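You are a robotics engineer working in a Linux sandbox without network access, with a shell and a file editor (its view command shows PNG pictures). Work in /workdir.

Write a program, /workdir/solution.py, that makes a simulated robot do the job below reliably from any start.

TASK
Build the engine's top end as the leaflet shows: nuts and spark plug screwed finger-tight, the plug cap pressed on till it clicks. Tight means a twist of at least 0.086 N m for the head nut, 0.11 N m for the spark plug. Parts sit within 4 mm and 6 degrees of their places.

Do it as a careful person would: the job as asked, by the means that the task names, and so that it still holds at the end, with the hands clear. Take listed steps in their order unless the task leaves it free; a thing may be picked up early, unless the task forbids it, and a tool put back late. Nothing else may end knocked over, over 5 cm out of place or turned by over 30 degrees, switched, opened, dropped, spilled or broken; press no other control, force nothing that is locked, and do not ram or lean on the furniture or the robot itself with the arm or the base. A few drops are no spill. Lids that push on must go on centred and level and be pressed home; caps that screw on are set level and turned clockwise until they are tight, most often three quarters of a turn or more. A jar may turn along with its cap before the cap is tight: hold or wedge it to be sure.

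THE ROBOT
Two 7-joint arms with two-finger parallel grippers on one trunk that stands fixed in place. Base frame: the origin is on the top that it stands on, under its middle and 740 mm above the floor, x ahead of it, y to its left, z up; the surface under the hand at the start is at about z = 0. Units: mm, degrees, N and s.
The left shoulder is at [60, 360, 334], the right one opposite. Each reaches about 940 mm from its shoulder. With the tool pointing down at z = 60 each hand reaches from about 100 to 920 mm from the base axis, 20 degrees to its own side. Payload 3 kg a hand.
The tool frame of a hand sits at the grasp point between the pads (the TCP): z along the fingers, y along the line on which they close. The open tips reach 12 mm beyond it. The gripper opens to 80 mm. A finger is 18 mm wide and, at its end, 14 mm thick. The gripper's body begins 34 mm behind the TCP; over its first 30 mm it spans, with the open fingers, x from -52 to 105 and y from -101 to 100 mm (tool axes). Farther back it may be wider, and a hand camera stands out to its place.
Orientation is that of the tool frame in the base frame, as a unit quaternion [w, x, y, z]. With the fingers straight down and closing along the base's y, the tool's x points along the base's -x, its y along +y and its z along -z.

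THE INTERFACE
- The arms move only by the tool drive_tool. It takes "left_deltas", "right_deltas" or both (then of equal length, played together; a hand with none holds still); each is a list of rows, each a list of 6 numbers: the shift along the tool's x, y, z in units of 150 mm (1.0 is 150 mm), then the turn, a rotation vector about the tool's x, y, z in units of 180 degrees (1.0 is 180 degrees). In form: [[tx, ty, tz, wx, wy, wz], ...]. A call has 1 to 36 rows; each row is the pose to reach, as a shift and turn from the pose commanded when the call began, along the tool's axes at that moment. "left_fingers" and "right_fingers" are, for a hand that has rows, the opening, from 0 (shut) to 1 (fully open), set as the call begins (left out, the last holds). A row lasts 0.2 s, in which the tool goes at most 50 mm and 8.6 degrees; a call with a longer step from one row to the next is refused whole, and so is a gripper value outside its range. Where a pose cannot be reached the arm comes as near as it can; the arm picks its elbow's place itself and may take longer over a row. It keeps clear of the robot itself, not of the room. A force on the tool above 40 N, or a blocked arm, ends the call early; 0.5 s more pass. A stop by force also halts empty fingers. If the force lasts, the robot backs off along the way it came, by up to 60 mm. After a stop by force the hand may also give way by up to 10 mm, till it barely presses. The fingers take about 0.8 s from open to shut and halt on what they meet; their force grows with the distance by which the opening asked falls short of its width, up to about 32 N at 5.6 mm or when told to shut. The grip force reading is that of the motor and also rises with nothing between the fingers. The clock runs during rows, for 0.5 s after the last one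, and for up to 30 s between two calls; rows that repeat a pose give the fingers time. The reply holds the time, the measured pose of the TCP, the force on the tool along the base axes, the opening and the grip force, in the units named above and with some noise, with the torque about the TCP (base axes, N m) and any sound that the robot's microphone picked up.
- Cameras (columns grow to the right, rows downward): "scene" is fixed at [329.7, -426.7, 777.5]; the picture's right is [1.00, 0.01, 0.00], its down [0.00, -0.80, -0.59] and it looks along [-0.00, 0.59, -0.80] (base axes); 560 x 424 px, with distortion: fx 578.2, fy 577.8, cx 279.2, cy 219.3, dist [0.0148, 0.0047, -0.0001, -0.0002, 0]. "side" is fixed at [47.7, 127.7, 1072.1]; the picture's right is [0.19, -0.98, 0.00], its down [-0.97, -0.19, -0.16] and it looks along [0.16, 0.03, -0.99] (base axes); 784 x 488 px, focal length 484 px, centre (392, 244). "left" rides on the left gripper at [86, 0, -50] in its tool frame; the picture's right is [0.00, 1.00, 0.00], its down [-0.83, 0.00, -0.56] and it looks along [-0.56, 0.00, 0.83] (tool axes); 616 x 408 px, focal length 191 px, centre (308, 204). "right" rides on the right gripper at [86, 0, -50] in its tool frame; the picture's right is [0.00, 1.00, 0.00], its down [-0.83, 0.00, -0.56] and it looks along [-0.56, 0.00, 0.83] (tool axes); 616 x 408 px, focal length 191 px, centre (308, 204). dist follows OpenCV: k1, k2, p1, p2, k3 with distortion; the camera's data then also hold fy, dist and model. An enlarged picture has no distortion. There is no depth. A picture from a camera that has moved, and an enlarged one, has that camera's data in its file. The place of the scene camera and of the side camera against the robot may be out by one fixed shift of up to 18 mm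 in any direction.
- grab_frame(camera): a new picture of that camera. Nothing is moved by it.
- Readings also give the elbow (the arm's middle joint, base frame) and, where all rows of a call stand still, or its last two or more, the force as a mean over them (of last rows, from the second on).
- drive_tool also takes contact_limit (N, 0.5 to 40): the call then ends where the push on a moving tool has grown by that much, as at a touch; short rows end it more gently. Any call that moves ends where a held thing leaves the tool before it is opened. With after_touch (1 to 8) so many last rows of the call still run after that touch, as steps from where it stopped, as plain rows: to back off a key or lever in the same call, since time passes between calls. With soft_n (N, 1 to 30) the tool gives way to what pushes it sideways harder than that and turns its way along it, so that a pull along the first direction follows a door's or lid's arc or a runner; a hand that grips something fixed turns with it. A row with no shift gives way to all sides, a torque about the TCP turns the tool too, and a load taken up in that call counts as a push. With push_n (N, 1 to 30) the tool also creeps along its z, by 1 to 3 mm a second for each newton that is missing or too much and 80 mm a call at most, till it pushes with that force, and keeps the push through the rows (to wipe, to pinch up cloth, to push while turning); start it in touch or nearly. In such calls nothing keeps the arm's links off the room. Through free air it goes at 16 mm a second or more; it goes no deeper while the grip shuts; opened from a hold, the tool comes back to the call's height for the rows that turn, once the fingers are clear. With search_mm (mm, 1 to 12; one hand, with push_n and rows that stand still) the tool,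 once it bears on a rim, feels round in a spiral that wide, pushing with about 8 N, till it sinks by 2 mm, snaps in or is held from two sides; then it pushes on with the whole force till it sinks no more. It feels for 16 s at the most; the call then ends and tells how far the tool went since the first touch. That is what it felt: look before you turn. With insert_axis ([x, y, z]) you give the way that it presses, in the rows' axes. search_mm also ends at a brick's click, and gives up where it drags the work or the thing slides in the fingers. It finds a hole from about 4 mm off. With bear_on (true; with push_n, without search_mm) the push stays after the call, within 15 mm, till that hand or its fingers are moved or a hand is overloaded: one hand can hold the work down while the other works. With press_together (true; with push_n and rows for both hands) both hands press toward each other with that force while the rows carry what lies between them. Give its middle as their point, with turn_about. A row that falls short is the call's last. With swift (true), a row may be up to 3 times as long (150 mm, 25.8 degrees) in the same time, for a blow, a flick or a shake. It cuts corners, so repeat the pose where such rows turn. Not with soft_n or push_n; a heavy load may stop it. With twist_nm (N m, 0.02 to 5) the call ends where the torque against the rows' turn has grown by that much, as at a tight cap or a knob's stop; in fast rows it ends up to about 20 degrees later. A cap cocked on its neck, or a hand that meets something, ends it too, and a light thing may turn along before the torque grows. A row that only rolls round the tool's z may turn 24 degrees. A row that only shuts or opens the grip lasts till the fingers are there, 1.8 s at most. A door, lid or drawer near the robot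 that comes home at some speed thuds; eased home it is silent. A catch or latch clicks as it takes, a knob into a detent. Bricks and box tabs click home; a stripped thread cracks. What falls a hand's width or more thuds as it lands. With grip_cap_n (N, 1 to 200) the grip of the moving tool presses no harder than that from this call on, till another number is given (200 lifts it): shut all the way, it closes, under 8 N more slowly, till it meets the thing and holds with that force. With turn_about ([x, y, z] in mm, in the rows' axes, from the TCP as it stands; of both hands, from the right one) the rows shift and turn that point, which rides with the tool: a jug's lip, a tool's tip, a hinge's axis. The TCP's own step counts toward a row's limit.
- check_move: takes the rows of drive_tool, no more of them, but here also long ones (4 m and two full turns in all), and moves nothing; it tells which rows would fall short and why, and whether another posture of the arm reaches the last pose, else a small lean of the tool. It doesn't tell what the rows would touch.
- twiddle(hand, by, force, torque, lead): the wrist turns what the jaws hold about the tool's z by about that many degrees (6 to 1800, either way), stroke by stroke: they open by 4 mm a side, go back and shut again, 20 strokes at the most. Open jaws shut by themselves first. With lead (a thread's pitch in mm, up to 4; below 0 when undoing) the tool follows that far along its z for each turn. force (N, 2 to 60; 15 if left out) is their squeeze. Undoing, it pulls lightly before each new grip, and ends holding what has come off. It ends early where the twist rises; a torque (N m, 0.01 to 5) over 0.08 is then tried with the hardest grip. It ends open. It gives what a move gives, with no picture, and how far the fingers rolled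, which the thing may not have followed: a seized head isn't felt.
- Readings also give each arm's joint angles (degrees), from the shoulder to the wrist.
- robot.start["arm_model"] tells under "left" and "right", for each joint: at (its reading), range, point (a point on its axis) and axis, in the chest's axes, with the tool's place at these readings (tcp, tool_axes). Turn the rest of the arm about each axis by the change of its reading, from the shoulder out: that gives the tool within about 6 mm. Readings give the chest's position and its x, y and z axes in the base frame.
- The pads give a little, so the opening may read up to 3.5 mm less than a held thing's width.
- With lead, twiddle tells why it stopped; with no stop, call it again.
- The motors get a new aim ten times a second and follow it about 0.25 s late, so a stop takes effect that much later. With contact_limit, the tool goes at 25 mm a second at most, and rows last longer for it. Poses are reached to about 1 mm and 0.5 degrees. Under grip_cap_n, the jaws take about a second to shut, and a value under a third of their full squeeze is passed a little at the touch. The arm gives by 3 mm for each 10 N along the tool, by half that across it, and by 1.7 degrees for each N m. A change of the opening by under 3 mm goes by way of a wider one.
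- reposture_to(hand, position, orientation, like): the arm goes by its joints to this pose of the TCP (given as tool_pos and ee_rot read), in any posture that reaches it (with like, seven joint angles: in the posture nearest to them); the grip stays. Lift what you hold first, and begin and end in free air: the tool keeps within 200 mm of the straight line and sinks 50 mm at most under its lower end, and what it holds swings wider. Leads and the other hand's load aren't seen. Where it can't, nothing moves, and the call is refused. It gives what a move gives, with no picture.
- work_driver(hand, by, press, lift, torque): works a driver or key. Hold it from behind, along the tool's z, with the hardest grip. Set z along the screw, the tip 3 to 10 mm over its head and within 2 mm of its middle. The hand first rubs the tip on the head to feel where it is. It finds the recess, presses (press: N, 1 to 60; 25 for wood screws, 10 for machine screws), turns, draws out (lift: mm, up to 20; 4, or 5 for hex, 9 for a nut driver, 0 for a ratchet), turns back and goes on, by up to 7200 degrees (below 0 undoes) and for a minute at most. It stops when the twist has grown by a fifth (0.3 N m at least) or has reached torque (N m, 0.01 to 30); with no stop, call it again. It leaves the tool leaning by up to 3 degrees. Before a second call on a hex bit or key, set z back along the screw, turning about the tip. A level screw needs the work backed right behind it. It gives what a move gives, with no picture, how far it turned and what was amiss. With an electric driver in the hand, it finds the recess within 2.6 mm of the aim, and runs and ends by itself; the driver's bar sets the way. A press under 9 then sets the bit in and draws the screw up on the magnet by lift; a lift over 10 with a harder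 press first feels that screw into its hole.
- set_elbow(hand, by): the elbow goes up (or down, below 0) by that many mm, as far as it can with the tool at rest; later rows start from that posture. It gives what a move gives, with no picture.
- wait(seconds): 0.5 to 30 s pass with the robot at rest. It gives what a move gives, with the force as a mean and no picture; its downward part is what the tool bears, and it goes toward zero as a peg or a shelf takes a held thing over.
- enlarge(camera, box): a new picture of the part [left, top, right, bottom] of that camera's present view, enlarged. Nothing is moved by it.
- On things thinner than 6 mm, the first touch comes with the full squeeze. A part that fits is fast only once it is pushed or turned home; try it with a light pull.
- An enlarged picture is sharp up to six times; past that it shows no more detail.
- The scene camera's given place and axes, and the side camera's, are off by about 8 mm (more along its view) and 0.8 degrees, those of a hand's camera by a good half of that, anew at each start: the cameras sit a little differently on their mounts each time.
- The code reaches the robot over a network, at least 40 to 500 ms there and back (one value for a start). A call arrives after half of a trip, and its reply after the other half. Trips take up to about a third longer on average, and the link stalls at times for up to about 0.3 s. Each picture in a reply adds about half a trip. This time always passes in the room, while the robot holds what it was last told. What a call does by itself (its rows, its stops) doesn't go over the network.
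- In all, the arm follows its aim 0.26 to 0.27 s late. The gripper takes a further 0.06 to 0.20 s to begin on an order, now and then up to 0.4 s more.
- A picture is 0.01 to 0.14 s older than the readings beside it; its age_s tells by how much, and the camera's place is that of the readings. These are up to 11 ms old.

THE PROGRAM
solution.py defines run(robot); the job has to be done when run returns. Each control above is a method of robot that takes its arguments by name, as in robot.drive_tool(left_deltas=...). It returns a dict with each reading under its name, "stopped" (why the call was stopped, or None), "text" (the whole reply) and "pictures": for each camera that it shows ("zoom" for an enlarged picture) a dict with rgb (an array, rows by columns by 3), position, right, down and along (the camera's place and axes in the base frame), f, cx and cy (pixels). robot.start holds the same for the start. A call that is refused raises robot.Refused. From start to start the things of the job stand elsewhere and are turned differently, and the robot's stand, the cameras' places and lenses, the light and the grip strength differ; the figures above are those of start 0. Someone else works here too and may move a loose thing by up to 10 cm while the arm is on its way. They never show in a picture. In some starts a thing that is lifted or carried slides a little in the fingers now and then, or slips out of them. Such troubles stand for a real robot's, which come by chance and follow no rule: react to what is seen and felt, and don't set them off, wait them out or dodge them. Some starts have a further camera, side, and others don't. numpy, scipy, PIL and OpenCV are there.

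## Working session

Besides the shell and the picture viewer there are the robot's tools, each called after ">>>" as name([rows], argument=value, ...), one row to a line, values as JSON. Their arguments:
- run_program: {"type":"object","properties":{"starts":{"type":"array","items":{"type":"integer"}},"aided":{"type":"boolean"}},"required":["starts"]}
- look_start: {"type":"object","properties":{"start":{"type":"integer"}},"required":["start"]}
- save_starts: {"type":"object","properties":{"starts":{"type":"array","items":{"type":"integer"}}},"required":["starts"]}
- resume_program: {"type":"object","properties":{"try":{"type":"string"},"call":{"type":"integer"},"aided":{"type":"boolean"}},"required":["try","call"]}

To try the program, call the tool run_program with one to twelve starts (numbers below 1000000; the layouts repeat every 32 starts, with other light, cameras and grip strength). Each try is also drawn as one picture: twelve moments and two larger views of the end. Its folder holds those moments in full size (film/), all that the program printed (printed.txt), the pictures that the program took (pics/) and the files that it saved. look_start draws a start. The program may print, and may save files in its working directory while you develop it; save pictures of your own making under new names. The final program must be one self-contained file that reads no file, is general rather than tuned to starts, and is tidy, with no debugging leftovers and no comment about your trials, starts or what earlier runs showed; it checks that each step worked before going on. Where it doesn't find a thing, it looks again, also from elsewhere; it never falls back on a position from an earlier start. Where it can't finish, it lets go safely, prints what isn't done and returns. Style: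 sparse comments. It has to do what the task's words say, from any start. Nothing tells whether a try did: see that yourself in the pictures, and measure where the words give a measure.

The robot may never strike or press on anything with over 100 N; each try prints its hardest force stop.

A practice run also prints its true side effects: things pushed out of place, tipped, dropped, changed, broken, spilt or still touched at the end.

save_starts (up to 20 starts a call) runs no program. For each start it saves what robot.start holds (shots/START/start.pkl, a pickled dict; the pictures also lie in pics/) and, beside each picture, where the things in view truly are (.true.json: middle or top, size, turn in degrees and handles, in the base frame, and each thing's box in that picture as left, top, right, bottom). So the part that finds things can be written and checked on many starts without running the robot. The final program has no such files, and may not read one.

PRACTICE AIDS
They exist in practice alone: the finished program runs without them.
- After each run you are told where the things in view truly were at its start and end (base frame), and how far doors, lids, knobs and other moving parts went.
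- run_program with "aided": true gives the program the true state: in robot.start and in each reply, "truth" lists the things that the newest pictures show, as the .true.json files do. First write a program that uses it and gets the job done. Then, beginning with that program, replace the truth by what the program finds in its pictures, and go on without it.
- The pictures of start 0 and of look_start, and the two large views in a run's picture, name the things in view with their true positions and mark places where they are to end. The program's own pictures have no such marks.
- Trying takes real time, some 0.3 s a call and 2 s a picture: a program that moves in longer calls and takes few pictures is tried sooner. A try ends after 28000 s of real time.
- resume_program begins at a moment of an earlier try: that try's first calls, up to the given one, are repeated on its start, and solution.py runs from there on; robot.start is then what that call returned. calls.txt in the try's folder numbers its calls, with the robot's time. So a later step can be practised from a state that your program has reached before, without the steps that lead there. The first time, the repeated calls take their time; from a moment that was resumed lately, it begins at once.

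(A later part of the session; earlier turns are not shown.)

>>> run_program(starts=[128,130,131,134,137,140,145,147,149,153])

```text
start 128: the program ran to its end; ended at 649 s after 336 calls; force stops 0; side effects: none; picture: runs/027_start128/film.png
truly, at the start (base frame, mm): hollow dowel middle [92.0, 183.0, 8.0], turned 31.0 degrees; hollow dowel middle [128.0, -33.0, 8.0], turned 69.0 degrees; base gasket middle [245.0, 400.0, 19.0], turned -90.0 degrees; head gasket middle [245.0, 300.0, 19.0], turned -90.0 degrees; cylinder barrel middle [239.0, 516.0, 33.0], turned -159.0 degrees; cylinder head middle [402.0, 352.0, 12.0], turned 76.0 degrees; reed valve middle [167.0, 38.0, 25.0], turned 95.0 degrees; head nut middle [427.0, 130.0, 9.0], turned 156.0 degrees; head nut middle [298.0, -20.0, 9.0], turned -155.0 degrees; head nut middle [207.0, -15.0, 9.0], turned -167.0 degrees; head nut middle [265.0, -132.0, 9.0], turned -38.0 degrees; spark plug middle [402.0, 225.0, 36.0], turned -83.0 degrees; plug cap middle [284.0, 28.0, 25.0], turned 165.0 degrees; top end leaflet middle [598.0, 147.0, 133.0], turned -88.0 degrees
truly, at the end (base frame, mm): hollow dowel middle [297.0, 178.0, 101.0], turned 17.0 degrees; hollow dowel middle [169.0, -34.0, 5.0], turned 83.0 degrees; base gasket middle [245.0, 400.0, 19.0], turned -90.0 degrees; head gasket middle [245.0, 300.0, 19.0], turned -90.0 degrees; cylinder barrel middle [239.0, 516.0, 33.0], turned -159.0 degrees; cylinder head middle [402.0, 352.0, 12.0], turned 76.0 degrees; reed valve middle [320.0, 70.0, 79.0], turned 89.0 degrees; head nut middle [427.0, 130.0, 9.0], turned 156.0 degrees; head nut middle [298.0, -20.0, 9.0], turned -155.0 degrees; head nut middle [207.0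, -15.0, 9.0], turned -167.0 degrees; head nut middle [265.0, -132.0, 9.0], turned -38.0 degrees; spark plug middle [402.0, 225.0, 36.0], turned -83.0 degrees; plug cap middle [284.0, 28.0, 25.0], turned 165.0 degrees; top end leaflet middle [598.0, 147.0, 133.0], turned -88.0 degrees; scrap tray middle [325.0, -355.0, 15.0], turned -90.0 degrees
"drive_tool", **options)
  File "solution.py", line 2129, in call2
    if time.time()-T0>LIMIT: LIMIT+=200;raise RuntimeError('dev time limit')
                                        ^^^^^^^^^^^^^^^^^^^^^^^^^^^^^^^^^^^^
RuntimeError: dev time limit

built 2 troubles 3 real 5597 cpu 2757

start 130: the program ran to its end; ended at 1690 s after 638 calls; force stops 0; side effects: none; picture: runs/027_start130/film.png
truly, at the start (base frame, mm): hollow dowel middle [209.0, 142.0, 8.0], turned -69.0 degrees; hollow dowel middle [420.0, 93.0, 8.0], turned 122.0 degrees; base gasket middle [245.0, 400.0, 19.0], turned -90.0 degrees; head gasket middle [245.0, 300.0, 19.0], turned -90.0 degrees; cylinder barrel middle [392.0, 305.0, 33.0], turned -74.0 degrees; cylinder head middle [358.0, 444.0, 12.0], turned -25.0 degrees; reed valve middle [77.0, -189.0, 25.0], turned -17.0 degrees; head nut middle [225.0, 26.0, 9.0], turned -32.0 degrees; head nut middle [192.0, -198.0, 9.0], turned 111.0 degrees; head nut middle [236.0, -231.0, 9.0], turned 16.0 degrees; head nut middle [162.0, 53.0, 9.0], turned 130.0 degrees; spark plug middle [338.0, -67.0, 36.0], turned -43.0 degrees; plug cap middle [425.0, 39.0, 25.0], turned -132.0 degrees; top end leaflet middle [592.0, 76.0, 133.0], turned -96.0 degrees
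truly, at the end (base frame, mm): hollow dowel middle [297.0, 132.0, 101.0], turned 113.0 degrees; base gasket middle [320.0, 155.0, 101.0], turned -90.0 degrees; head gasket middle [321.0, 154.0, 168.0], turned -90.0 degrees; cylinder barrel middle [308.0, 155.0, 135.0], turned -90.0 degrees; cylinder head middle [320.0, 155.0, 181.0], turned 90.0 degrees; reed valve middle [320.0, 70.0, 79.0], turned 90.0 degrees; head nut middle [297.0, 178.0, 202.0], turned -64.0 degrees; head nut middle [297.0, 132.0, 202.0], turned 44.0 degrees; head nut middle [343.0, 178.0, 202.0], turned 178.0 degrees; head nut middle [343.0, 132.0, 202.0], turned 109.0 degrees; spark plug middle [320.0, 155.0, 217.0], turned -51.0 degrees; plug cap middle [320.0, 155.0, 240.0], turned -136.0 degrees; top end leaflet middle [592.0, 76.0, 133.0], turned -96.0 degrees
built 13 troubles 0 real 2508 cpu 125

start 131: the program ran to its end; ended at 1680 s after 663 calls; force stops 0; side effects: none; picture: runs/027_start131/film.png
truly, at the start (base frame, mm): hollow dowel middle [228.0, 193.0, 8.0], turned 112.0 degrees; hollow dowel middle [62.0, 80.0, 8.0], turned 19.0 degrees; base gasket middle [245.0, 400.0, 19.0], turned -90.0 degrees; head gasket middle [245.0, 300.0, 19.0], turned -90.0 degrees; cylinder barrel middle [417.0, 170.0, 33.0], turned -107.0 degrees; cylinder head middle [440.0, 321.0, 12.0], turned 165.0 degrees; reed valve middle [438.0, -74.0, 25.0], turned -18.0 degrees; head nut middle [144.0, 198.0, 9.0], turned 160.0 degrees; head nut middle [211.0, -185.0, 9.0], turned -62.0 degrees; head nut middle [426.0, 22.0, 9.0], turned -79.0 degrees; head nut middle [140.0, 51.0, 9.0], turned 107.0 degrees; spark plug middle [393.0, -209.0, 36.0], turned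 -65.0 degrees; plug cap middle [316.0, -58.0, 25.0], turned 145.0 degrees; top end leaflet middle [622.0, 59.0, 133.0], turned -88.0 degrees
truly, at the end (base frame, mm): hollow dowel middle [297.0, 132.0, 101.0], turned 165.0 degrees; hollow dowel middle [297.0, 178.0, 101.0], turned 23.0 degrees; base gasket middle [319.0, 154.0, 101.0], turned -90.0 degrees; head gasket middle [320.0, 155.0, 168.0], turned -90.0 degrees; cylinder barrel middle [308.0, 155.0, 135.0], turned -90.0 degrees; cylinder head middle [321.0, 155.0, 181.0], turned -90.0 degrees; reed valve middle [320.0, 70.0, 79.0], turned -91.0 degrees; head nut middle [343.0, 132.0, 202.0], turned 114.0 degrees; head nut middle [343.0, 178.0, 202.0], turned -70.0 degrees; head nut middle [297.0, 132.0, 202.0], turned -130.0 degrees; head nut middle [297.0, 178.0, 202.0], turned 54.0 degrees; spark plug middle [321.0, 155.0, 217.0], turned -112.0 degrees; plug cap middle [321.0, 155.0, 240.0], turned 146.0 degrees; top end leaflet middle [622.0, 59.0, 133.0], turned -88.0 degrees
built 13 troubles 0 real 2893 cpu 308

start 134: the program ran to its end; ended at 1686 s after 678 calls; force stops 0; side effects: none; picture: runs/027_start134/film.png
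truly, at the start (base frame, mm): hollow dowel middle [303.0, -159.0, 8.0], turned 24.0 degrees; hollow dowel middle [241.0, -146.0, 8.0], turned -156.0 degrees; base gasket middle [245.0, 400.0, 19.0], turned -90.0 degrees; head gasket middle [245.0, 300.0, 19.0], turned -90.0 degrees; cylinder barrel middle [185.0, -3.0, 33.0], turned 170.0 degrees; cylinder head middle [202.0, 178.0, 12.0], turned -91.0 degrees; reed valve middle [468.0, 108.0, 25.0], turned 179.0 degrees; head nut middle [85.0, -174.0, 9.0], turned -79.0 degrees; head nut middle [346.0, -1.0, 9.0], turned -36.0 degrees; head nut middle [448.0, -122.0, 9.0], turned -172.0 degrees; head nut middle [192.0, -115.0, 9.0], turned 102.0 degrees; spark plug middle [286.0, 23.0, 36.0], turned -44.0 degrees; plug cap middle [150.0, -112.0, 25.0], turned -16.0 degrees; top end leaflet middle [626.0, 111.0, 133.0], turned -91.0 degrees; damper leaflet middle [584.0, -515.0, 133.0], turned -90.0 degrees; scrap tray middle [325.0, -355.0, 15.0], turned -90.0 degrees
truly, at the end (base frame, mm): hollow dowel middle [297.0, 132.0, 101.0], turned 23.0 degrees; hollow dowel middle [297.0, 178.0, 101.0], turned -155.0 degrees; base gasket middle [320.0, 155.0, 101.0], turned -88.0 degrees; head gasket middle [320.0, 155.0, 168.0], turned 90.0 degrees; cylinder barrel middle [308.0, 155.0, 135.0], turned -90.0 degrees; cylinder head middle [320.0, 155.0, 181.0], turned -90.0 degrees; reed valve middle [320.0, 70.0, 79.0], turned -90.0 degrees; head nut middle [343.0, 178.0, 202.0], turned 17.0 degrees; head nut middle [297.0, 132.0, 202.0], turned -71.0 degrees; head nut middle [343.0, 132.0, 202.0], turned 173.0 degrees; head nut middle [297.0, 178.0, 202.0], turned 87.0 degrees; spark plug middle [320.0, 155.0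, 217.0], turned -50.0 degrees; plug cap middle [320.0, 155.0, 240.0], turned -16.0 degrees; top end leaflet middle [626.0, 111.0, 133.0], turned -91.0 degrees
built 13 troubles 0 real 2389 cpu 139

start 137: the program ran to its end; ended at 876 s after 386 calls; force stops 0; side effects: none; picture: runs/027_start137/film.png
truly, at the start (base frame, mm): hollow dowel middle [211.0, 43.0, 8.0], turned 48.0 degrees; hollow dowel middle [401.0, 222.0, 8.0], turned -97.0 degrees; base gasket middle [245.0, 400.0, 19.0], turned -90.0 degrees; head gasket middle [245.0, 300.0, 19.0], turned -90.0 degrees; cylinder barrel middle [363.0, 332.0, 33.0], turned -74.0 degrees; cylinder head middle [427.0, 475.0, 12.0], turned 130.0 degrees; reed valve middle [301.0, -231.0, 25.0], turned 25.0 degrees; head nut middle [259.0, -76.0, 9.0], turned -28.0 degrees; head nut middle [457.0, -105.0, 9.0], turned 150.0 degrees; head nut middle [470.0, -249.0, 9.0], turned -33.0 degrees; head nut middle [277.0, -15.0, 9.0], turned 152.0 degrees; spark plug middle [379.0, 125.0, 42.0], turned -69.0 degrees; plug cap middle [323.0, -94.0, 25.0], turned -32.0 degrees; top end leaflet middle [601.0, 160.0, 133.0], turned -83.0 degrees; damper leaflet middle [584.0, -515.0, 133.0], turned -90.0 degrees; scrap tray middle [325.0, -355.0, 15.0], turned -90.0 degrees
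truly, at the end (base frame, mm): hollow dowel middle [211.0, 43.0, 8.0], turned 48.0 degrees; hollow dowel middle [401.0, 222.0, 8.0], turned -97.0 degrees; base gasket middle [245.0, 400.0, 19.0], turned -90.0 degrees; head gasket middle [245.0, 300.0, 19.0], turned -90.0 degrees; cylinder barrel middle [363.0, 332.0, 33.0], turned -74.0 degrees; cylinder head middle [427.0, 475.0, 12.0], turned 130.0 degrees; reed valve middle [338.0, -191.0, 16.0], turned 45.0 degrees; head nut middle [259.0, -76.0, 9.0], turned -28.0 degrees; head nut middle [457.0, -105.0, 9.0], turned 150.0 degrees; head nut middle [470.0, -249.0, 9.0], turned -33.0 degrees; head nut middle [277.0, -15.0, 9.0], turned 152.0 degrees; spark plug middle [379.0, 125.0, 42.0], turned -69.0 degrees; plug cap middle [323.0, -94.0, 25.0], turned -32.0 degrees; top end leaflet middle [601.0, 160.0, 133.0], turned -83.0 degrees
the reed valve could not be fitted
built 0 troubles 9 real 4565 cpu 1627

start 140: the program ran to its end; ended at 1176 s after 608 calls; force stops 0; side effects: none; picture: runs/027_start140/film.png
truly, at the start (base frame, mm): hollow dowel middle [252.0, -76.0, 8.0], turned -24.0 degrees; hollow dowel middle [439.0, -205.0, 8.0], turned 25.0 degrees; base gasket middle [245.0, 400.0, 19.0], turned -90.0 degrees; head gasket middle [245.0, 300.0, 19.0], turned -90.0 degrees; cylinder barrel middle [407.0, 289.0, 33.0], turned -179.0 degrees; cylinder head middle [419.0, 479.0, 12.0], turned 141.0 degrees; reed valve middle [199.0, -29.0, 25.0], turned -58.0 degrees; head nut middle [369.0, 26.0, 9.0], turned -115.0 degrees; head nut middle [328.0, -73.0, 9.0], turned -157.0 degrees; head nut middle [413.0, 64.0, 9.0], turned -148.0 degrees; head nut middle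 [189.0, -94.0, 9.0], turned 36.0 degrees; spark plug middle [203.0, 87.0, 36.0], turned -166.0 degrees; plug cap middle [443.0, 105.0, 25.0], turned 136.0 degrees; top end leaflet middle [601.0, 126.0, 133.0], turned -98.0 degrees
truly, at the end (base frame, mm): hollow dowel middle [297.0, 178.0, 101.0], turned -28.0 degrees; hollow dowel middle [439.0, -205.0, 8.0], turned 25.0 degrees; base gasket middle [245.0, 400.0, 19.0], turned -90.0 degrees; head gasket middle [245.0, 300.0, 19.0], turned -90.0 degrees; cylinder barrel middle [407.0, 289.0, 33.0], turned -179.0 degrees; cylinder head middle [419.0, 479.0, 12.0], turned 141.0 degrees; reed valve middle [320.0, 70.0, 79.0], turned -90.0 degrees; head nut middle [240.0, -185.0, 9.0], turned -120.0 degrees; head nut middle [328.0, -73.0, 9.0], turned -157.0 degrees; head nut middle [413.0, 64.0, 9.0], turned -148.0 degrees; head nut middle [189.0, -94.0, 9.0], turned 36.0 degrees; spark plug middle [203.0, 87.0, 36.0], turned -166.0 degrees; plug cap middle [443.0, 105.0, 25.0], turned 136.0 degrees; top end leaflet middle [601.0, 126.0, 133.0], turned -98.0 degrees
the dowel could not be fitted
built 2 troubles 10 real 2582 cpu 529

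start 145: the program crashed; ended at 621 s after 248 calls; force stops 8, the hardest at 53 N; side effects: te leaflet is still touched; picture: runs/027_start145/film.png
truly, at the start (base frame, mm): hollow dowel middle [195.0, 85.0, 8.0], turned -3.0 degrees; hollow dowel middle [443.0, 46.0, 8.0], turned -14.0 degrees; base gasket middle [245.0, 400.0, 19.0], turned -90.0 degrees; head gasket middle [245.0, 300.0, 19.0], turned -90.0 degrees; cylinder barrel middle [364.0, 290.0, 33.0], turned 2.0 degrees; cylinder head middle [432.0, 449.0, 12.0], turned -63.0 degrees; reed valve middle [276.0, -257.0, 25.0], turned -7.0 degrees; head nut middle [96.0, -160.0, 9.0], turned 70.0 degrees; head nut middle [208.0, 142.0, 9.0], turned 142.0 degrees; head nut middle [195.0, -20.0, 9.0], turned -108.0 degrees; head nut middle [90.0, 72.0, 9.0], turned 7.0 degrees; spark plug middle [382.0, 30.0, 36.0], turned 28.0 degrees; plug cap middle [164.0, 29.0, 25.0], turned -154.0 degrees; top end leaflet middle [596.0, 137.0, 133.0], turned -86.0 degrees
truly, at the end (base frame, mm): hollow dowel middle [195.0, 85.0, 8.0], turned -3.0 degrees; hollow dowel middle [297.0, 178.0, 101.0], turned -119.0 degrees; base gasket middle [245.0, 400.0, 19.0], turned -90.0 degrees; head gasket middle [245.0, 300.0, 19.0], turned -90.0 degrees; cylinder barrel middle [364.0, 290.0, 33.0], turned 2.0 degrees; cylinder head middle [432.0, 449.0, 12.0], turned -63.0 degrees; reed valve middle [320.0, 70.0, 79.0], turned -90.0 degrees; head nut middle [96.0, -160.0, 9.0], turned 70.0 degrees; head nut middle [208.0, 142.0, 9.0], turned 142.0 degrees; head nut middle [195.0, -20.0, 9.0], turned -108.0 degrees; head nut middle [90.0, 72.0, 9.0], turned 7.0 degrees; spark plug middle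 [382.0, 30.0, 36.0], turned 28.0 degrees; plug cap middle [164.0, 29.0, 25.0], turned -154.0 degrees; top end leaflet middle [656.0, 154.0, 138.0], turned -91.0 degrees
"drive_tool", **options)
  File "solution.py", line 2129, in call2
    if time.time()-T0>LIMIT: LIMIT+=200;raise RuntimeError('dev time limit')
                                        ^^^^^^^^^^^^^^^^^^^^^^^^^^^^^^^^^^^^
RuntimeError: dev time limit

Traceback (most recent call last):
  File "solution.py", line 2121, in run
    try: job.finish()
         ~~~~~~~~~~^^
  File "solution.py", line 2003, in finish
    self.cell.rise(arm)
    ~~~~~~~~~~~~~~^^^^^
  File "solution.py", line 1038, in rise
    arm.move(poses[0], 40)
    ~~~~~~~~^^^^^^^^^^^^^^
  File "solution.py", line 440, in move
    return self.drive([whole * min(k / n, 1) for k in range(1, n + hold + 1)], **options)
           ~~~~~~~~~~^^^^^^^^^^^^^^^^^^^^^^^^^^^^^^^^^^^^^^^^^^^^^^^^^^^^^^^^^^^^^^^^^^^^
  File "solution.py", line 426, in drive
    reply = self.cell.call("drive_tool", **options)
  File "solution.py", line 2129, in call2
    if time.time()-T0>LIMIT: LIMIT+=200;raise RuntimeError('dev time limit')
                                        ^^^^^^^^^^^^^^^^^^^^^^^^^^^^^^^^^^^^
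RuntimeError: dev time limit

start 147: the program ran to its end; ended at 1410 s after 762 calls; force stops 1, the hardest at 40 N; side effects: none; picture: runs/027_start147/film.png
truly, at the start (base frame, mm): hollow dowel middle [396.0, 152.0, 8.0], turned -150.0 degrees; hollow dowel middle [416.0, 524.0, 8.0], turned -133.0 degrees; base gasket middle [245.0, 800.0, 19.0], turned -90.0 degrees; head gasket middle [245.0, 700.0, 19.0], turned -90.0 degrees; cylinder barrel middle [379.0, 695.0, 33.0], turned -10.0 degrees; cylinder head middle [362.0, 829.0, 12.0], turned 142.0 degrees; reed valve middle [203.0, 587.0, 25.0], turned -14.0 degrees; head nut middle [279.0, 366.0, 9.0], turned 121.0 degrees; head nut middle [319.0, 384.0, 9.0], turned -179.0 degrees; head nut middle [434.0, 589.0, 9.0], turned -9.0 degrees; head nut middle [198.0, 297.0, 9.0], turned 24.0 degrees; spark plug middle [265.0, 241.0, 36.0], turned -161.0 degrees; plug cap middle [393.0, 191.0, 25.0], turned 124.0 degrees; damper leaflet middle [584.0, -115.0, 133.0], turned -90.0 degrees; top end leaflet middle [606.0, 586.0, 133.0], turned -89.0 degrees; perished bump stop middle [415.0, -65.0, 10.0], turned -90.0 degrees
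truly, at the end (base frame, mm): hollow dowel middle [396.0, 152.0, 8.0], turned -150.0 degrees; hollow dowel middle [297.0, 578.0, 101.0], turned 161.0 degrees; base gasket middle [245.0, 800.0, 19.0], turned -90.0 degrees; head gasket middle [245.0, 700.0, 19.0], turned -90.0 degrees; cylinder barrel middle [81.0, 744.0, 33.0], turned 0.0 degrees; cylinder head middle [362.0, 829.0, 12.0], turned 142.0 degrees; reed valve middle [320.0, 470.0, 79.0], turned 90.0 degrees; head nut middle [279.0, 366.0, 9.0], turned 121.0 degrees; head nut middle [319.0, 384.0, 9.0], turned -179.0 degrees; head nut middle [434.0, 589.0, 9.0], turned -9.0 degrees; head nut middle [198.0, 297.0, 9.0], turned 24.0 degrees; spark plug middle [265.0, 241.0, 36.0], turned -161.0 degrees; plug cap middle [393.0, 191.0, 25.0], turned 124.0 degrees; top end leaflet middle [606.0, 586.0, 133.0], turned -89.0 degrees; damper leaflet middle [584.0, -115.0, 133.0], turned -90.0 degrees
the dowel could not be fitted
built 2 troubles 11 real 3658 cpu 905

start 149: the program ran to its end; ended at 1636 s after 646 calls; force stops 0; side effects: none; picture: runs/027_start149/film.png
truly, at the start (base frame, mm): hollow dowel middle [328.0, -108.0, 8.0], turned -101.0 degrees; hollow dowel middle [240.0, -56.0, 8.0], turned -52.0 degrees; base gasket middle [245.0, 400.0, 19.0], turned -90.0 degrees; head gasket middle [245.0, 300.0, 19.0], turned -90.0 degrees; cylinder barrel middle [401.0, 306.0, 33.0], turned -169.0 degrees; cylinder head middle [466.0, 451.0, 12.0], turned -85.0 degrees; reed valve middle [208.0, 98.0, 25.0], turned 83.0 degrees; head nut middle [116.0, 122.0, 9.0], turned -71.0 degrees; head nut middle [412.0, 161.0, 9.0], turned -45.0 degrees; head nut middle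 [276.0, -78.0, 9.0], turned 9.0 degrees; head nut middle [319.0, -235.0, 9.0], turned -16.0 degrees; spark plug middle [243.0, -143.0, 36.0], turned -93.0 degrees; plug cap middle [458.0, -25.0, 25.0], turned 122.0 degrees; top end leaflet middle [623.0, 148.0, 133.0], turned -88.0 degrees
truly, at the end (base frame, mm): hollow dowel middle [297.0, 132.0, 101.0], turned -101.0 degrees; base gasket middle [321.0, 155.0, 101.0], turned -90.0 degrees; head gasket middle [320.0, 155.0, 168.0], turned -90.0 degrees; cylinder barrel middle [309.0, 155.0, 135.0], turned -90.0 degrees; cylinder head middle [320.0, 155.0, 181.0], turned 90.0 degrees; reed valve middle [320.0, 70.0, 79.0], turned 90.0 degrees; head nut middle [297.0, 132.0, 202.0], turned -131.0 degrees; head nut middle [343.0, 178.0, 202.0], turned -73.0 degrees; head nut middle [297.0, 178.0, 202.0], turned -5.0 degrees; head nut middle [343.0, 132.0, 202.0], turned -77.0 degrees; spark plug middle [320.0, 155.0, 217.0], turned -111.0 degrees; plug cap middle [320.0, 155.0, 240.0], turned 121.0 degrees; top end leaflet middle [623.0, 148.0, 133.0], turned -88.0 degrees
built 13 troubles 0 real 2379 cpu 123

start 153: the program ran to its end; ended at 714 s after 340 calls; force stops 0; side effects: none; picture: runs/027_start153/film.png
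truly, at the start (base frame, mm): hollow dowel middle [326.0, -241.0, 8.0], turned -133.0 degrees; hollow dowel middle [402.0, 78.0, 8.0], turned -75.0 degrees; base gasket middle [245.0, 400.0, 19.0], turned -90.0 degrees; head gasket middle [245.0, 300.0, 19.0], turned -90.0 degrees; cylinder barrel middle [136.0, 174.0, 33.0], turned 152.0 degrees; cylinder head middle [361.0, 373.0, 12.0], turned 39.0 degrees; reed valve middle [240.0, -96.0, 25.0], turned -39.0 degrees; head nut middle [435.0, -14.0, 9.0], turned -117.0 degrees; head nut middle [260.0, -243.0, 9.0], turned 86.0 degrees; head nut middle [268.0, -40.0, 9.0], turned -117.0 degrees; head nut middle [233.0, -30.0, 9.0], turned -56.0 degrees; spark plug middle [214.0, -156.0, 36.0], turned -23.0 degrees; plug cap middle [319.0, -128.0, 25.0], turned 166.0 degrees; top end leaflet middle [579.0, 218.0, 133.0], turned -93.0 degrees; damper leaflet middle [584.0, -515.0, 133.0], turned -90.0 degrees
truly, at the end (base frame, mm): hollow dowel middle [326.0, -241.0, 8.0], turned -133.0 degrees; hollow dowel middle [402.0, 78.0, 8.0], turned -75.0 degrees; base gasket middle [245.0, 400.0, 19.0], turned -90.0 degrees; head gasket middle [245.0, 300.0, 19.0], turned -90.0 degrees; cylinder barrel middle [136.0, 174.0, 33.0], turned 152.0 degrees; cylinder head middle [361.0, 373.0, 12.0], turned 39.0 degrees; reed valve middle [240.0, -96.0, 25.0], turned -39.0 degrees; head nut middle [435.0, -14.0, 9.0], turned -117.0 degrees; head nut middle [260.0, -243.0, 9.0], turned 86.0 degrees; head nut middle [268.0, -40.0, 9.0], turned -117.0 degrees; head nut middle [233.0, -30.0, 9.0], turned -56.0 degrees; spark plug middle [214.0, -156.0, 36.0], turned -23.0 degrees; plug cap middle [319.0, -128.0, 25.0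], turned 166.0 degrees; top end leaflet middle [579.0, 218.0, 133.0], turned -93.0 degrees
the reed valve could not be fitted
built 0 troubles 9 real 4169 cpu 1450
```

```bash
cd /workdir; tail -3 memlog.txt; sort -k2 -n memlog.txt | tail -1; pkill -f memlog; for s in 128 137; do echo "######## $s"; grep -v "] found" runs/027_start$s/log.txt | cut -c1-230 | head -60; done
```

```text
20:47:32 361 1
20:48:02 361 1
20:48:32 361 1
19:14:10 1954 21
######## 128
[35 50s p10] ready ['left', 'right'] [320.29 154.94  -0.72] 0.04
[59 75s p13] leaflet 0.57
[59 75s p13] survey [('base gasket', -75.0, 245.0, 19.0, 0, 1.07), ('head', 82.0, 197.0, 12.0, 0, 1.06), ('head gasket', -75.0, 145.0, 19.0, 0, 0.94), ('barrel', -77.0, 350.0, 33.0, 0, 0.89), ('reed valve', -153.0, -117.0, 25.0, 0
[59 75s p13] checkpoint 0
[59 75s p13] ===== reed valve real 474 cpu 88 mem 233
[59 75s p13] take reed valve right 0.00 [-0.  0. 47.] 39 [-153.35 -117.28    0.01] 0.00
[64 113s p14] confirm reed valve [0.92 0.92] [-0.7   0.51  0.16]
[67 117s p15] confirm reed valve [0.89] [-0.06 -0.12  0.32]
[69 119s p15] gripped 23.80 [-0.5  0.5  0.8] [ 0.34  0.01 46.63]
[76 129s p16] in hand [ 0.25 -0.06 -1.12] [-0.05 -0.62 -0.02] 1.08 23.80
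[76 129s p16] host [-0.04  0.14  0.11] 0.62 [0. 0. 0.]
[93 145s p16] fed 0 0.29 [  0.66  -0.34 -28.71] [-0.95 -2.52  5.71]
[102 160s p17] inspect reed valve [ 0.04  0.04 -0.02] [0.5 0.5 0. ] 1.88 [1.83 1.88 1.84 1.23 0.88 0.85 0.81 0.74 0.52 0.41 0.31 0.22]
[102 160s p17]   sits [ 0.67  0.48 -0.  ] -1.19
[102 160s p17] truth []
[102 160s p17] checkpoint 1
[102 160s p17] ===== dowel real 611 cpu 106 mem 233
[102 160s p17] take dowel right 0.00 [ 0.  0. 16.] 24 [-228.21   27.17    0.04] 0.00
[110 174s p18] confirm dowel [0.99 0.99] [-1.29  0.96 -0.02]
[113 178s p19] confirm dowel [1.21] [-0.53  0.87  0.13]
[115 180s p19] gripped 9.20 [-0.45  0.08  0.71] [-0.75  0.64 15.28]
[124 191s p20] in hand [-0.1   0.42 -0.01] [-0.33  1.05 -0.  ] 1.20 9.20
[124 191s p20] host [0.19 0.19 0.01] 0.58 [0. 0. 0.]
[132 198s p20] caught 0 40.35 [-0.3  -0.64 -6.65] [-0.92 -1.14  4.41]
[161 224s p20] fed 15 -0.25 [  1.7    0.96 -47.25] [-0.02 -0.34 -0.49]
[170 238s p21] inspect dowel [-0.18 -0.05  0.09] [-0.  0.  0.] 0.82 [0.47 0.82 0.68 0.41 0.32 0.44 0.57 0.25 0.11 0.07 0.05 0.05]
[175 247s p22] inspect dowel [-0.14  0.32  0.02] [-0.  0.  1.] 1.71 [0.8  1.52 1.71 0.52 0.2  0.23 0.25 0.3  0.18 0.07 0.07 0.06]
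[175 247s p22] truth []
[175 247s p22] checkpoint 2
[175 247s p22] ===== dowel real 722 cpu 110 mem 233
[175 247s p22] TROUBLE no hand gets at the dowel
[179 269s p23] inspect dowel [0.05 0.08 0.02] [-0. -0. -1.] 0.44 [0.44 0.1  0.07 0.07 0.12 0.23 0.16 0.08 0.07 0.06 0.11 0.35]
[185 279s p24] inspect dowel [0.23 0.06 0.12] [-0. -0. -1.] 0.52 [0.52 0.18 0.14 0.13 0.1  0.1  0.12 0.12 0.15 0.13 0.09 0.1 ]
[188 285s p25] inspect dowel [-0.13  0.48  0.18] [-0. -0. 33.] 0.67 [0.18 0.12 0.12 0.15 0.13 0.12 0.15 0.15 0.11 0.09 0.13 0.16]
[188 285s p25] search dowel [  73.92 -266.17    9.95]
[217 317s p28] survey [('base gasket', -75.0, 245.0, 19.0, 0, 1.07), ('head', 82.0, 197.0, 12.0, 0, 1.06), ('head gasket', -75.0, 145.0, 19.0, 0, 0.94), ('barrel', -77.0, 350.0, 33.0, 0, 0.89), ('plug cap', -36.0, -127.0, 25.0, 0,
[217 317s p28] searched [(-75.0, 116.0, 6.0, 89, 0.97)] cpu 156
[217 317s p28] TROUBLE no hand gets at the dowel
[221 353s p29] inspect dowel [0.08 0.14 0.04] [-0. -0. -1.] 0.50 [0.5  0.09 0.07 0.07 0.11 0.22 0.21 0.1  0.07 0.05 0.05 0.14]
[223 357s p30] inspect dowel [-0.28  0.33  0.04] [-0. -0. 33.] 0.65 [0.21 0.12 0.12 0.15 0.15 0.14 0.17 0.2  0.14 0.1  0.14 0.16]
[226 363s p31] inspect dowel [-0.05  0.17 -0.09] [-0. -0. -1.] 0.53 [0.53 0.16 0.08 0.09 0.08 0.09 0.11 0.1  0.09 0.06 0.06 0.05]
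[226 363s p31] search dowel [-74.54 116.25   5.83]
[247 382s p34] survey [('base gasket', -75.0, 245.0, 19.0, 0, 1.07), ('head', 82.0, 197.0, 12.0, 0, 1.06), ('head gasket', -75.0, 145.0, 19.0, 0, 0.94), ('barrel', -77.0, 350.0, 33.0, 0, 0.89), ('plug cap', -36.0, -127.0, 25.0, 0,
[247 382s p34] searched [(-53.0, -111.0, 11.0, 92, 0.8)] cpu 209
[247 382s p34] take dowel right 42.14 [-4.32  7.05 19.06] 24 [ -44.95 -111.86   11.23] 92.00
[254 422s p35] confirm dowel [0.41 0.41] [ 1.48  1.09 -0.01]
[254 422s p35] moved False 0.00
[255 422s p36] search dowel [ -52.93 -111.45   10.95]
[268 439s p37] searched [(-183.0, -184.0, 8.0, 180, 0.96)] cpu 215
[268 439s p37] drag dowel left 0.00 [-183.41 -183.56   15.99] [35.  0.  0.]
[275 481s p38] confirm dowel [0.39 1.02] [-8.11 -3.41  0.04]
[275 481s p38] moved True 9.01
[275 481s p38] drag dowel left 0.00 [-191.53 -186.97   16.03] [35.  0.  0.]
[285 525s p39] confirm dowel [0.95 0.94] [-0.04 -1.16 -0.12]
[300 542s p39] dragged [33.6 -0.3  0.2] [-4.61 -0.62 13.42]
[303 545s p40] confirm dowel [0.9 0.9] [-0.09  0.55 -0.13]
[303 545s p40] drag dowel left 15.00 [-158.06 -187.9    15.78] [35.  0.  0.]
[309 587s p41] confirm dowel [1.15 1.15] [1.4  0.33 0.03]
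[322 602s p41] dragged [33.4 -0.7 -3.6] [-0.79 -0.8   0.64]
[325 606s p42] confirm dowel [-0.   0.5] [ 3.91 11.86 -0.  ]
######## 137
[33 54s p10] ready ['left', 'right'] [320.64 155.07  -1.54] 0.06
[58 86s p13] leaflet 0.68
[58 86s p13] survey [('base gasket', -75.0, 245.0, 19.0, 0, 1.07), ('head', 107.0, 320.0, 12.0, 0, 1.0), ('barrel', 54.0, 180.0, 33.0, 0, 1.0), ('head gasket', -75.0, 145.0, 19.0, 0, 0.91), ('nut', -44.0, -170.0, 9.0, 0, 0.99), ('
[58 86s p13] checkpoint 0
[58 86s p13] ===== reed valve real 534 cpu 104 mem 248
[58 86s p13] take reed valve left 0.00 [ 0.  0. 47.] 39 [ -19.78 -386.7    -0.01] 0.00
[64 128s p14] confirm reed valve [0.89 0.89] [ 0.57  1.14 -0.05]
[67 132s p15] confirm reed valve [0.53] [-0.02 -0.05 -0.14]
[67 132s p15] moved False 0.00
[69 134s p16] search reed valve [ -19.21 -385.55   24.95]
[83 165s p18] searched [(46.0, -302.0, 63.0, 174, 0.69)] cpu 152
[83 165s p18] drag reed valve left 0.00 [  48.41 -304.19   88.27] [-35.   0.   0.]
[89 207s p19] confirm reed valve [0.26 0.31] [-8.04  7.04  0.18]
[89 207s p19] moved False 0.00
[90 207s p20] search reed valve [  46.32 -302.38   63.42]
[111 230s p23] survey [('base gasket', -75.0, 245.0, 19.0, 0, 1.07), ('head', 107.0, 320.0, 12.0, 0, 1.0), ('barrel', 54.0, 180.0, 33.0, 0, 1.0), ('head gasket', -75.0, 145.0, 19.0, 0, 0.91), ('nut', -44.0, -170.0, 9.0, 0, 0.99), 
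[111 230s p23] searched [(203.0, 396.0, 24.0, 61, 0.77)] cpu 509
[111 230s p23] TROUBLE no hand gets at the reed valve
[116 271s p24] inspect reed valve [-0.24 -0.26 -0.05] [-1. -1.  4.] 0.33 [0.08 0.04 0.06 0.2  0.31 0.33 0.32 0.31 0.31 0.25 0.32 0.3 ]
[118 274s p25] inspect reed valve [-0.2  -0.04  0.11] [-0. -0.  4.] 0.61 [0.11 0.19 0.35 0.56 0.6  0.61 0.59 0.48 0.37 0.35 0.31 0.3 ]
[118 274s p25] search reed valve [203.48 396.3   23.85]
[140 298s p28] survey [('base gasket', -75.0, 245.0, 19.0, 0, 1.07), ('head', 107.0, 320.0, 12.0, 0, 1.0), ('barrel', 54.0, 180.0, 33.0, 0, 1.0), ('head gasket', -75.0, 145.0, 19.0, 0, 0.91), ('nut', -44.0, -170.0, 9.0, 0, 0.99), 
[140 298s p28] searched [(-4.0, 401.0, 15.0, 62, 0.76)] cpu 645
[140 298s p28] TROUBLE no hand gets at the reed valve
[145 339s p29] inspect reed valve [-0.09  0.01  0.05] [-1.  1.  3.] 0.56 [0.35 0.3  0.29 0.43 0.56 0.53 0.4  0.35 0.27 0.29 0.31 0.3 ]
[150 350s p30] inspect reed valve [-0.06  0.24  0.04] [-0.5 -1.   4. ] 0.32 [0.08 0.08 0.09 0.3  0.31 0.32 0.31 0.1  0.27 0.3  0.3  0.3 ]
[150 350s p30] search reed valve [ -3.82 400.75  15.47]
[170 367s p33] survey [('base gasket', -75.0, 245.0, 19.0, 0, 1.07), ('head', 107.0, 320.0, 12.0, 0, 1.0), ('barrel', 54.0, 180.0, 33.0, 0, 1.0), ('head gasket', -75.0, 145.0, 19.0, 0, 0.91), ('nut', -44.0, -170.0, 9.0, 0, 0.99), 
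[170 367s p33] searched [(-300.0, 396.0, 24.0, 61, 0.67)] cpu 777
[170 367s p33] TROUBLE no hand gets at the reed valve
[174 406s p34] inspect reed valve [-0.08  0.1   0.1 ] [-1. -1.  3.] 0.36 [0.11 0.18 0.21 0.28 0.36 0.36 0.36 0.36 0.29 0.25 0.28 0.27]
[176 410s p35] inspect reed valve [-0.18 -0.02  0.09] [-1.  1.  4.] 0.36 [0.24 0.24 0.21 0.2  0.26 0.36 0.34 0.34 0.34 0.31 0.29 0.31]
[176 410s p35] search reed valve [-299.52  395.93   23.85]
[203 446s p38] survey [('base gasket', -75.0, 245.0, 19.0, 0, 1.07), ('head', 107.0, 320.0, 12.0, 0, 1.0), ('barrel', 54.0, 180.0, 33.0, 0, 1.0), ('head gasket', -75.0, 145.0, 19.0, 0, 0.91), ('nut', -44.0, -170.0, 9.0, 0, 0.99), 
[203 446s p38] searched [(-299.0, 396.0, 24.0, 61, 0.81)] cpu 902
[203 446s p38] TROUBLE no hand gets at the reed valve
[208 486s p39] inspect reed valve [ 0.01 -0.07  0.01] [-1.   0.5 12. ] 0.28 [0.17 0.26 0.22 0.09 0.01 0.07 0.21 0.28 0.26 0.24 0.21 0.21]
[213 497s p40] inspect reed valve [-0.11  0.31  0.03] [-0.5  1.   4. ] 0.33 [0.07 0.08 0.1  0.31 0.31 0.33 0.26 0.07 0.26 0.26 0.28 0.24]
[213 497s p40] search reed valve [-299.16  396.37   23.85]
[233 515s p43] survey [('base gasket', -75.0, 245.0, 19.0, 0, 1.07), ('head', 107.0, 320.0, 12.0, 0, 1.0), ('barrel', 54.0, 180.0, 33.0, 0, 1.0), ('head gasket', -75.0, 145.0, 19.0, 0, 0.91), ('nut', -44.0, -170.0, 9.0, 0, 0.99), 
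[233 515s p43] searched [(-290.0, -416.0, 24.0, 67, 0.68)] cpu 1018
[233 515s p43] TROUBLE no hand gets at the reed valve
[237 554s p44] inspect reed valve [-0.31  0.04  0.2 ] [-0.5 -0.5  3. ] 0.43 [0.18 0.17 0.2  0.4  0.43 0.41 0.38 0.31 0.21 0.26 0.26 0.27]
[242 564s p45] inspect reed valve [0.02 0.26 0.09] [ 0.5 -0.   3. ] 0.29 [0.08 0.08 0.06 0.25 0.29 0.28 0.28 0.09 0.22 0.26 0.26 0.29]
[242 564s p45] search reed valve [-290.16 -416.33   23.75]
[263 588s p48] survey [('base gasket', -75.0, 245.0, 19.0, 0, 1.07), ('head', 107.0, 320.0, 12.0, 0, 1.0), ('barrel', 54.0, 180.0, 33.0, 0, 1.0), ('head gasket', -75.0, 145.0, 19.0, 0, 0.91), ('nut', -44.0, -170.0, 9.0, 0, 0.99), 
[263 588s p48] searched [(-299.0, 396.0, 24.0, 62, 0.82)] cpu 1139
[263 588s p48] TROUBLE no hand gets at the reed valve
[267 627s p49] inspect reed valve [0.01 0.22 0.07] [-0.5  1.   4. ] 0.32 [0.08 0.08 0.09 0.3  0.3  0.32 0.26 0.08 0.26 0.28 0.29 0.26]
[272 637s p50] inspect reed valve [0.   0.02 0.01] [-1. -1.  3.] 0.42 [0.17 0.17 0.18 0.37 0.42 0.41 0.37 0.31 0.22 0.28 0.27 0.27]
[272 637s p50] search reed valve [-298.96  395.8    23.68]
[292 658s p53] survey [('base gasket', -75.0, 245.0, 19.0, 0, 1.07), ('head', 107.0, 320.0, 12.0, 0, 1.0), ('barrel', 54.0, 180.0, 33.0, 0, 1.0), ('head gasket', -75.0, 145.0, 19.0, 0, 0.91), ('nut', -44.0, -170.0, 9.0, 0, 0.99), 
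[292 658s p53] searched [(-287.0, 396.0, 24.0, 61, 0.82)] cpu 1257
[292 658s p53] TROUBLE no hand gets at the reed valve
[296 697s p54] inspect reed valve [ 0.07  0.12 -0.05] [-1.  -0.5  6. ] 0.31 [0.23 0.24 0.23 0.15 0.04 0.09 0.27 0.31 0.27 0.23 0.19 0.25]
[298 701s p55] inspect reed valve [-0.12  0.25  0.2 ] [-0.5  1.   4. ] 0.38 [0.12 0.17 0.16 0.26 0.37 0.38 0.38 0.37 0.22 0.29 0.29 0.28]
[298 701s p55] search reed valve [-287.06  395.94   23.77]
[319 723s p58] survey [('base gasket', -75.0, 245.0, 19.0, 0, 1.07), ('head', 107.0, 320.0, 12.0, 0, 1.0), ('barrel', 54.0, 180.0, 33.0, 0, 1.0), ('head gasket', -75.0, 145.0, 19.0, 0, 0.91), ('nut', -44.0, -170.0, 9.0, 0, 0.99), 
[319 723s p58] searched [(-2.0, 396.0, 24.0, 61, 0.78)] cpu 1373
[319 723s p58] TROUBLE no hand gets at the reed valve
```

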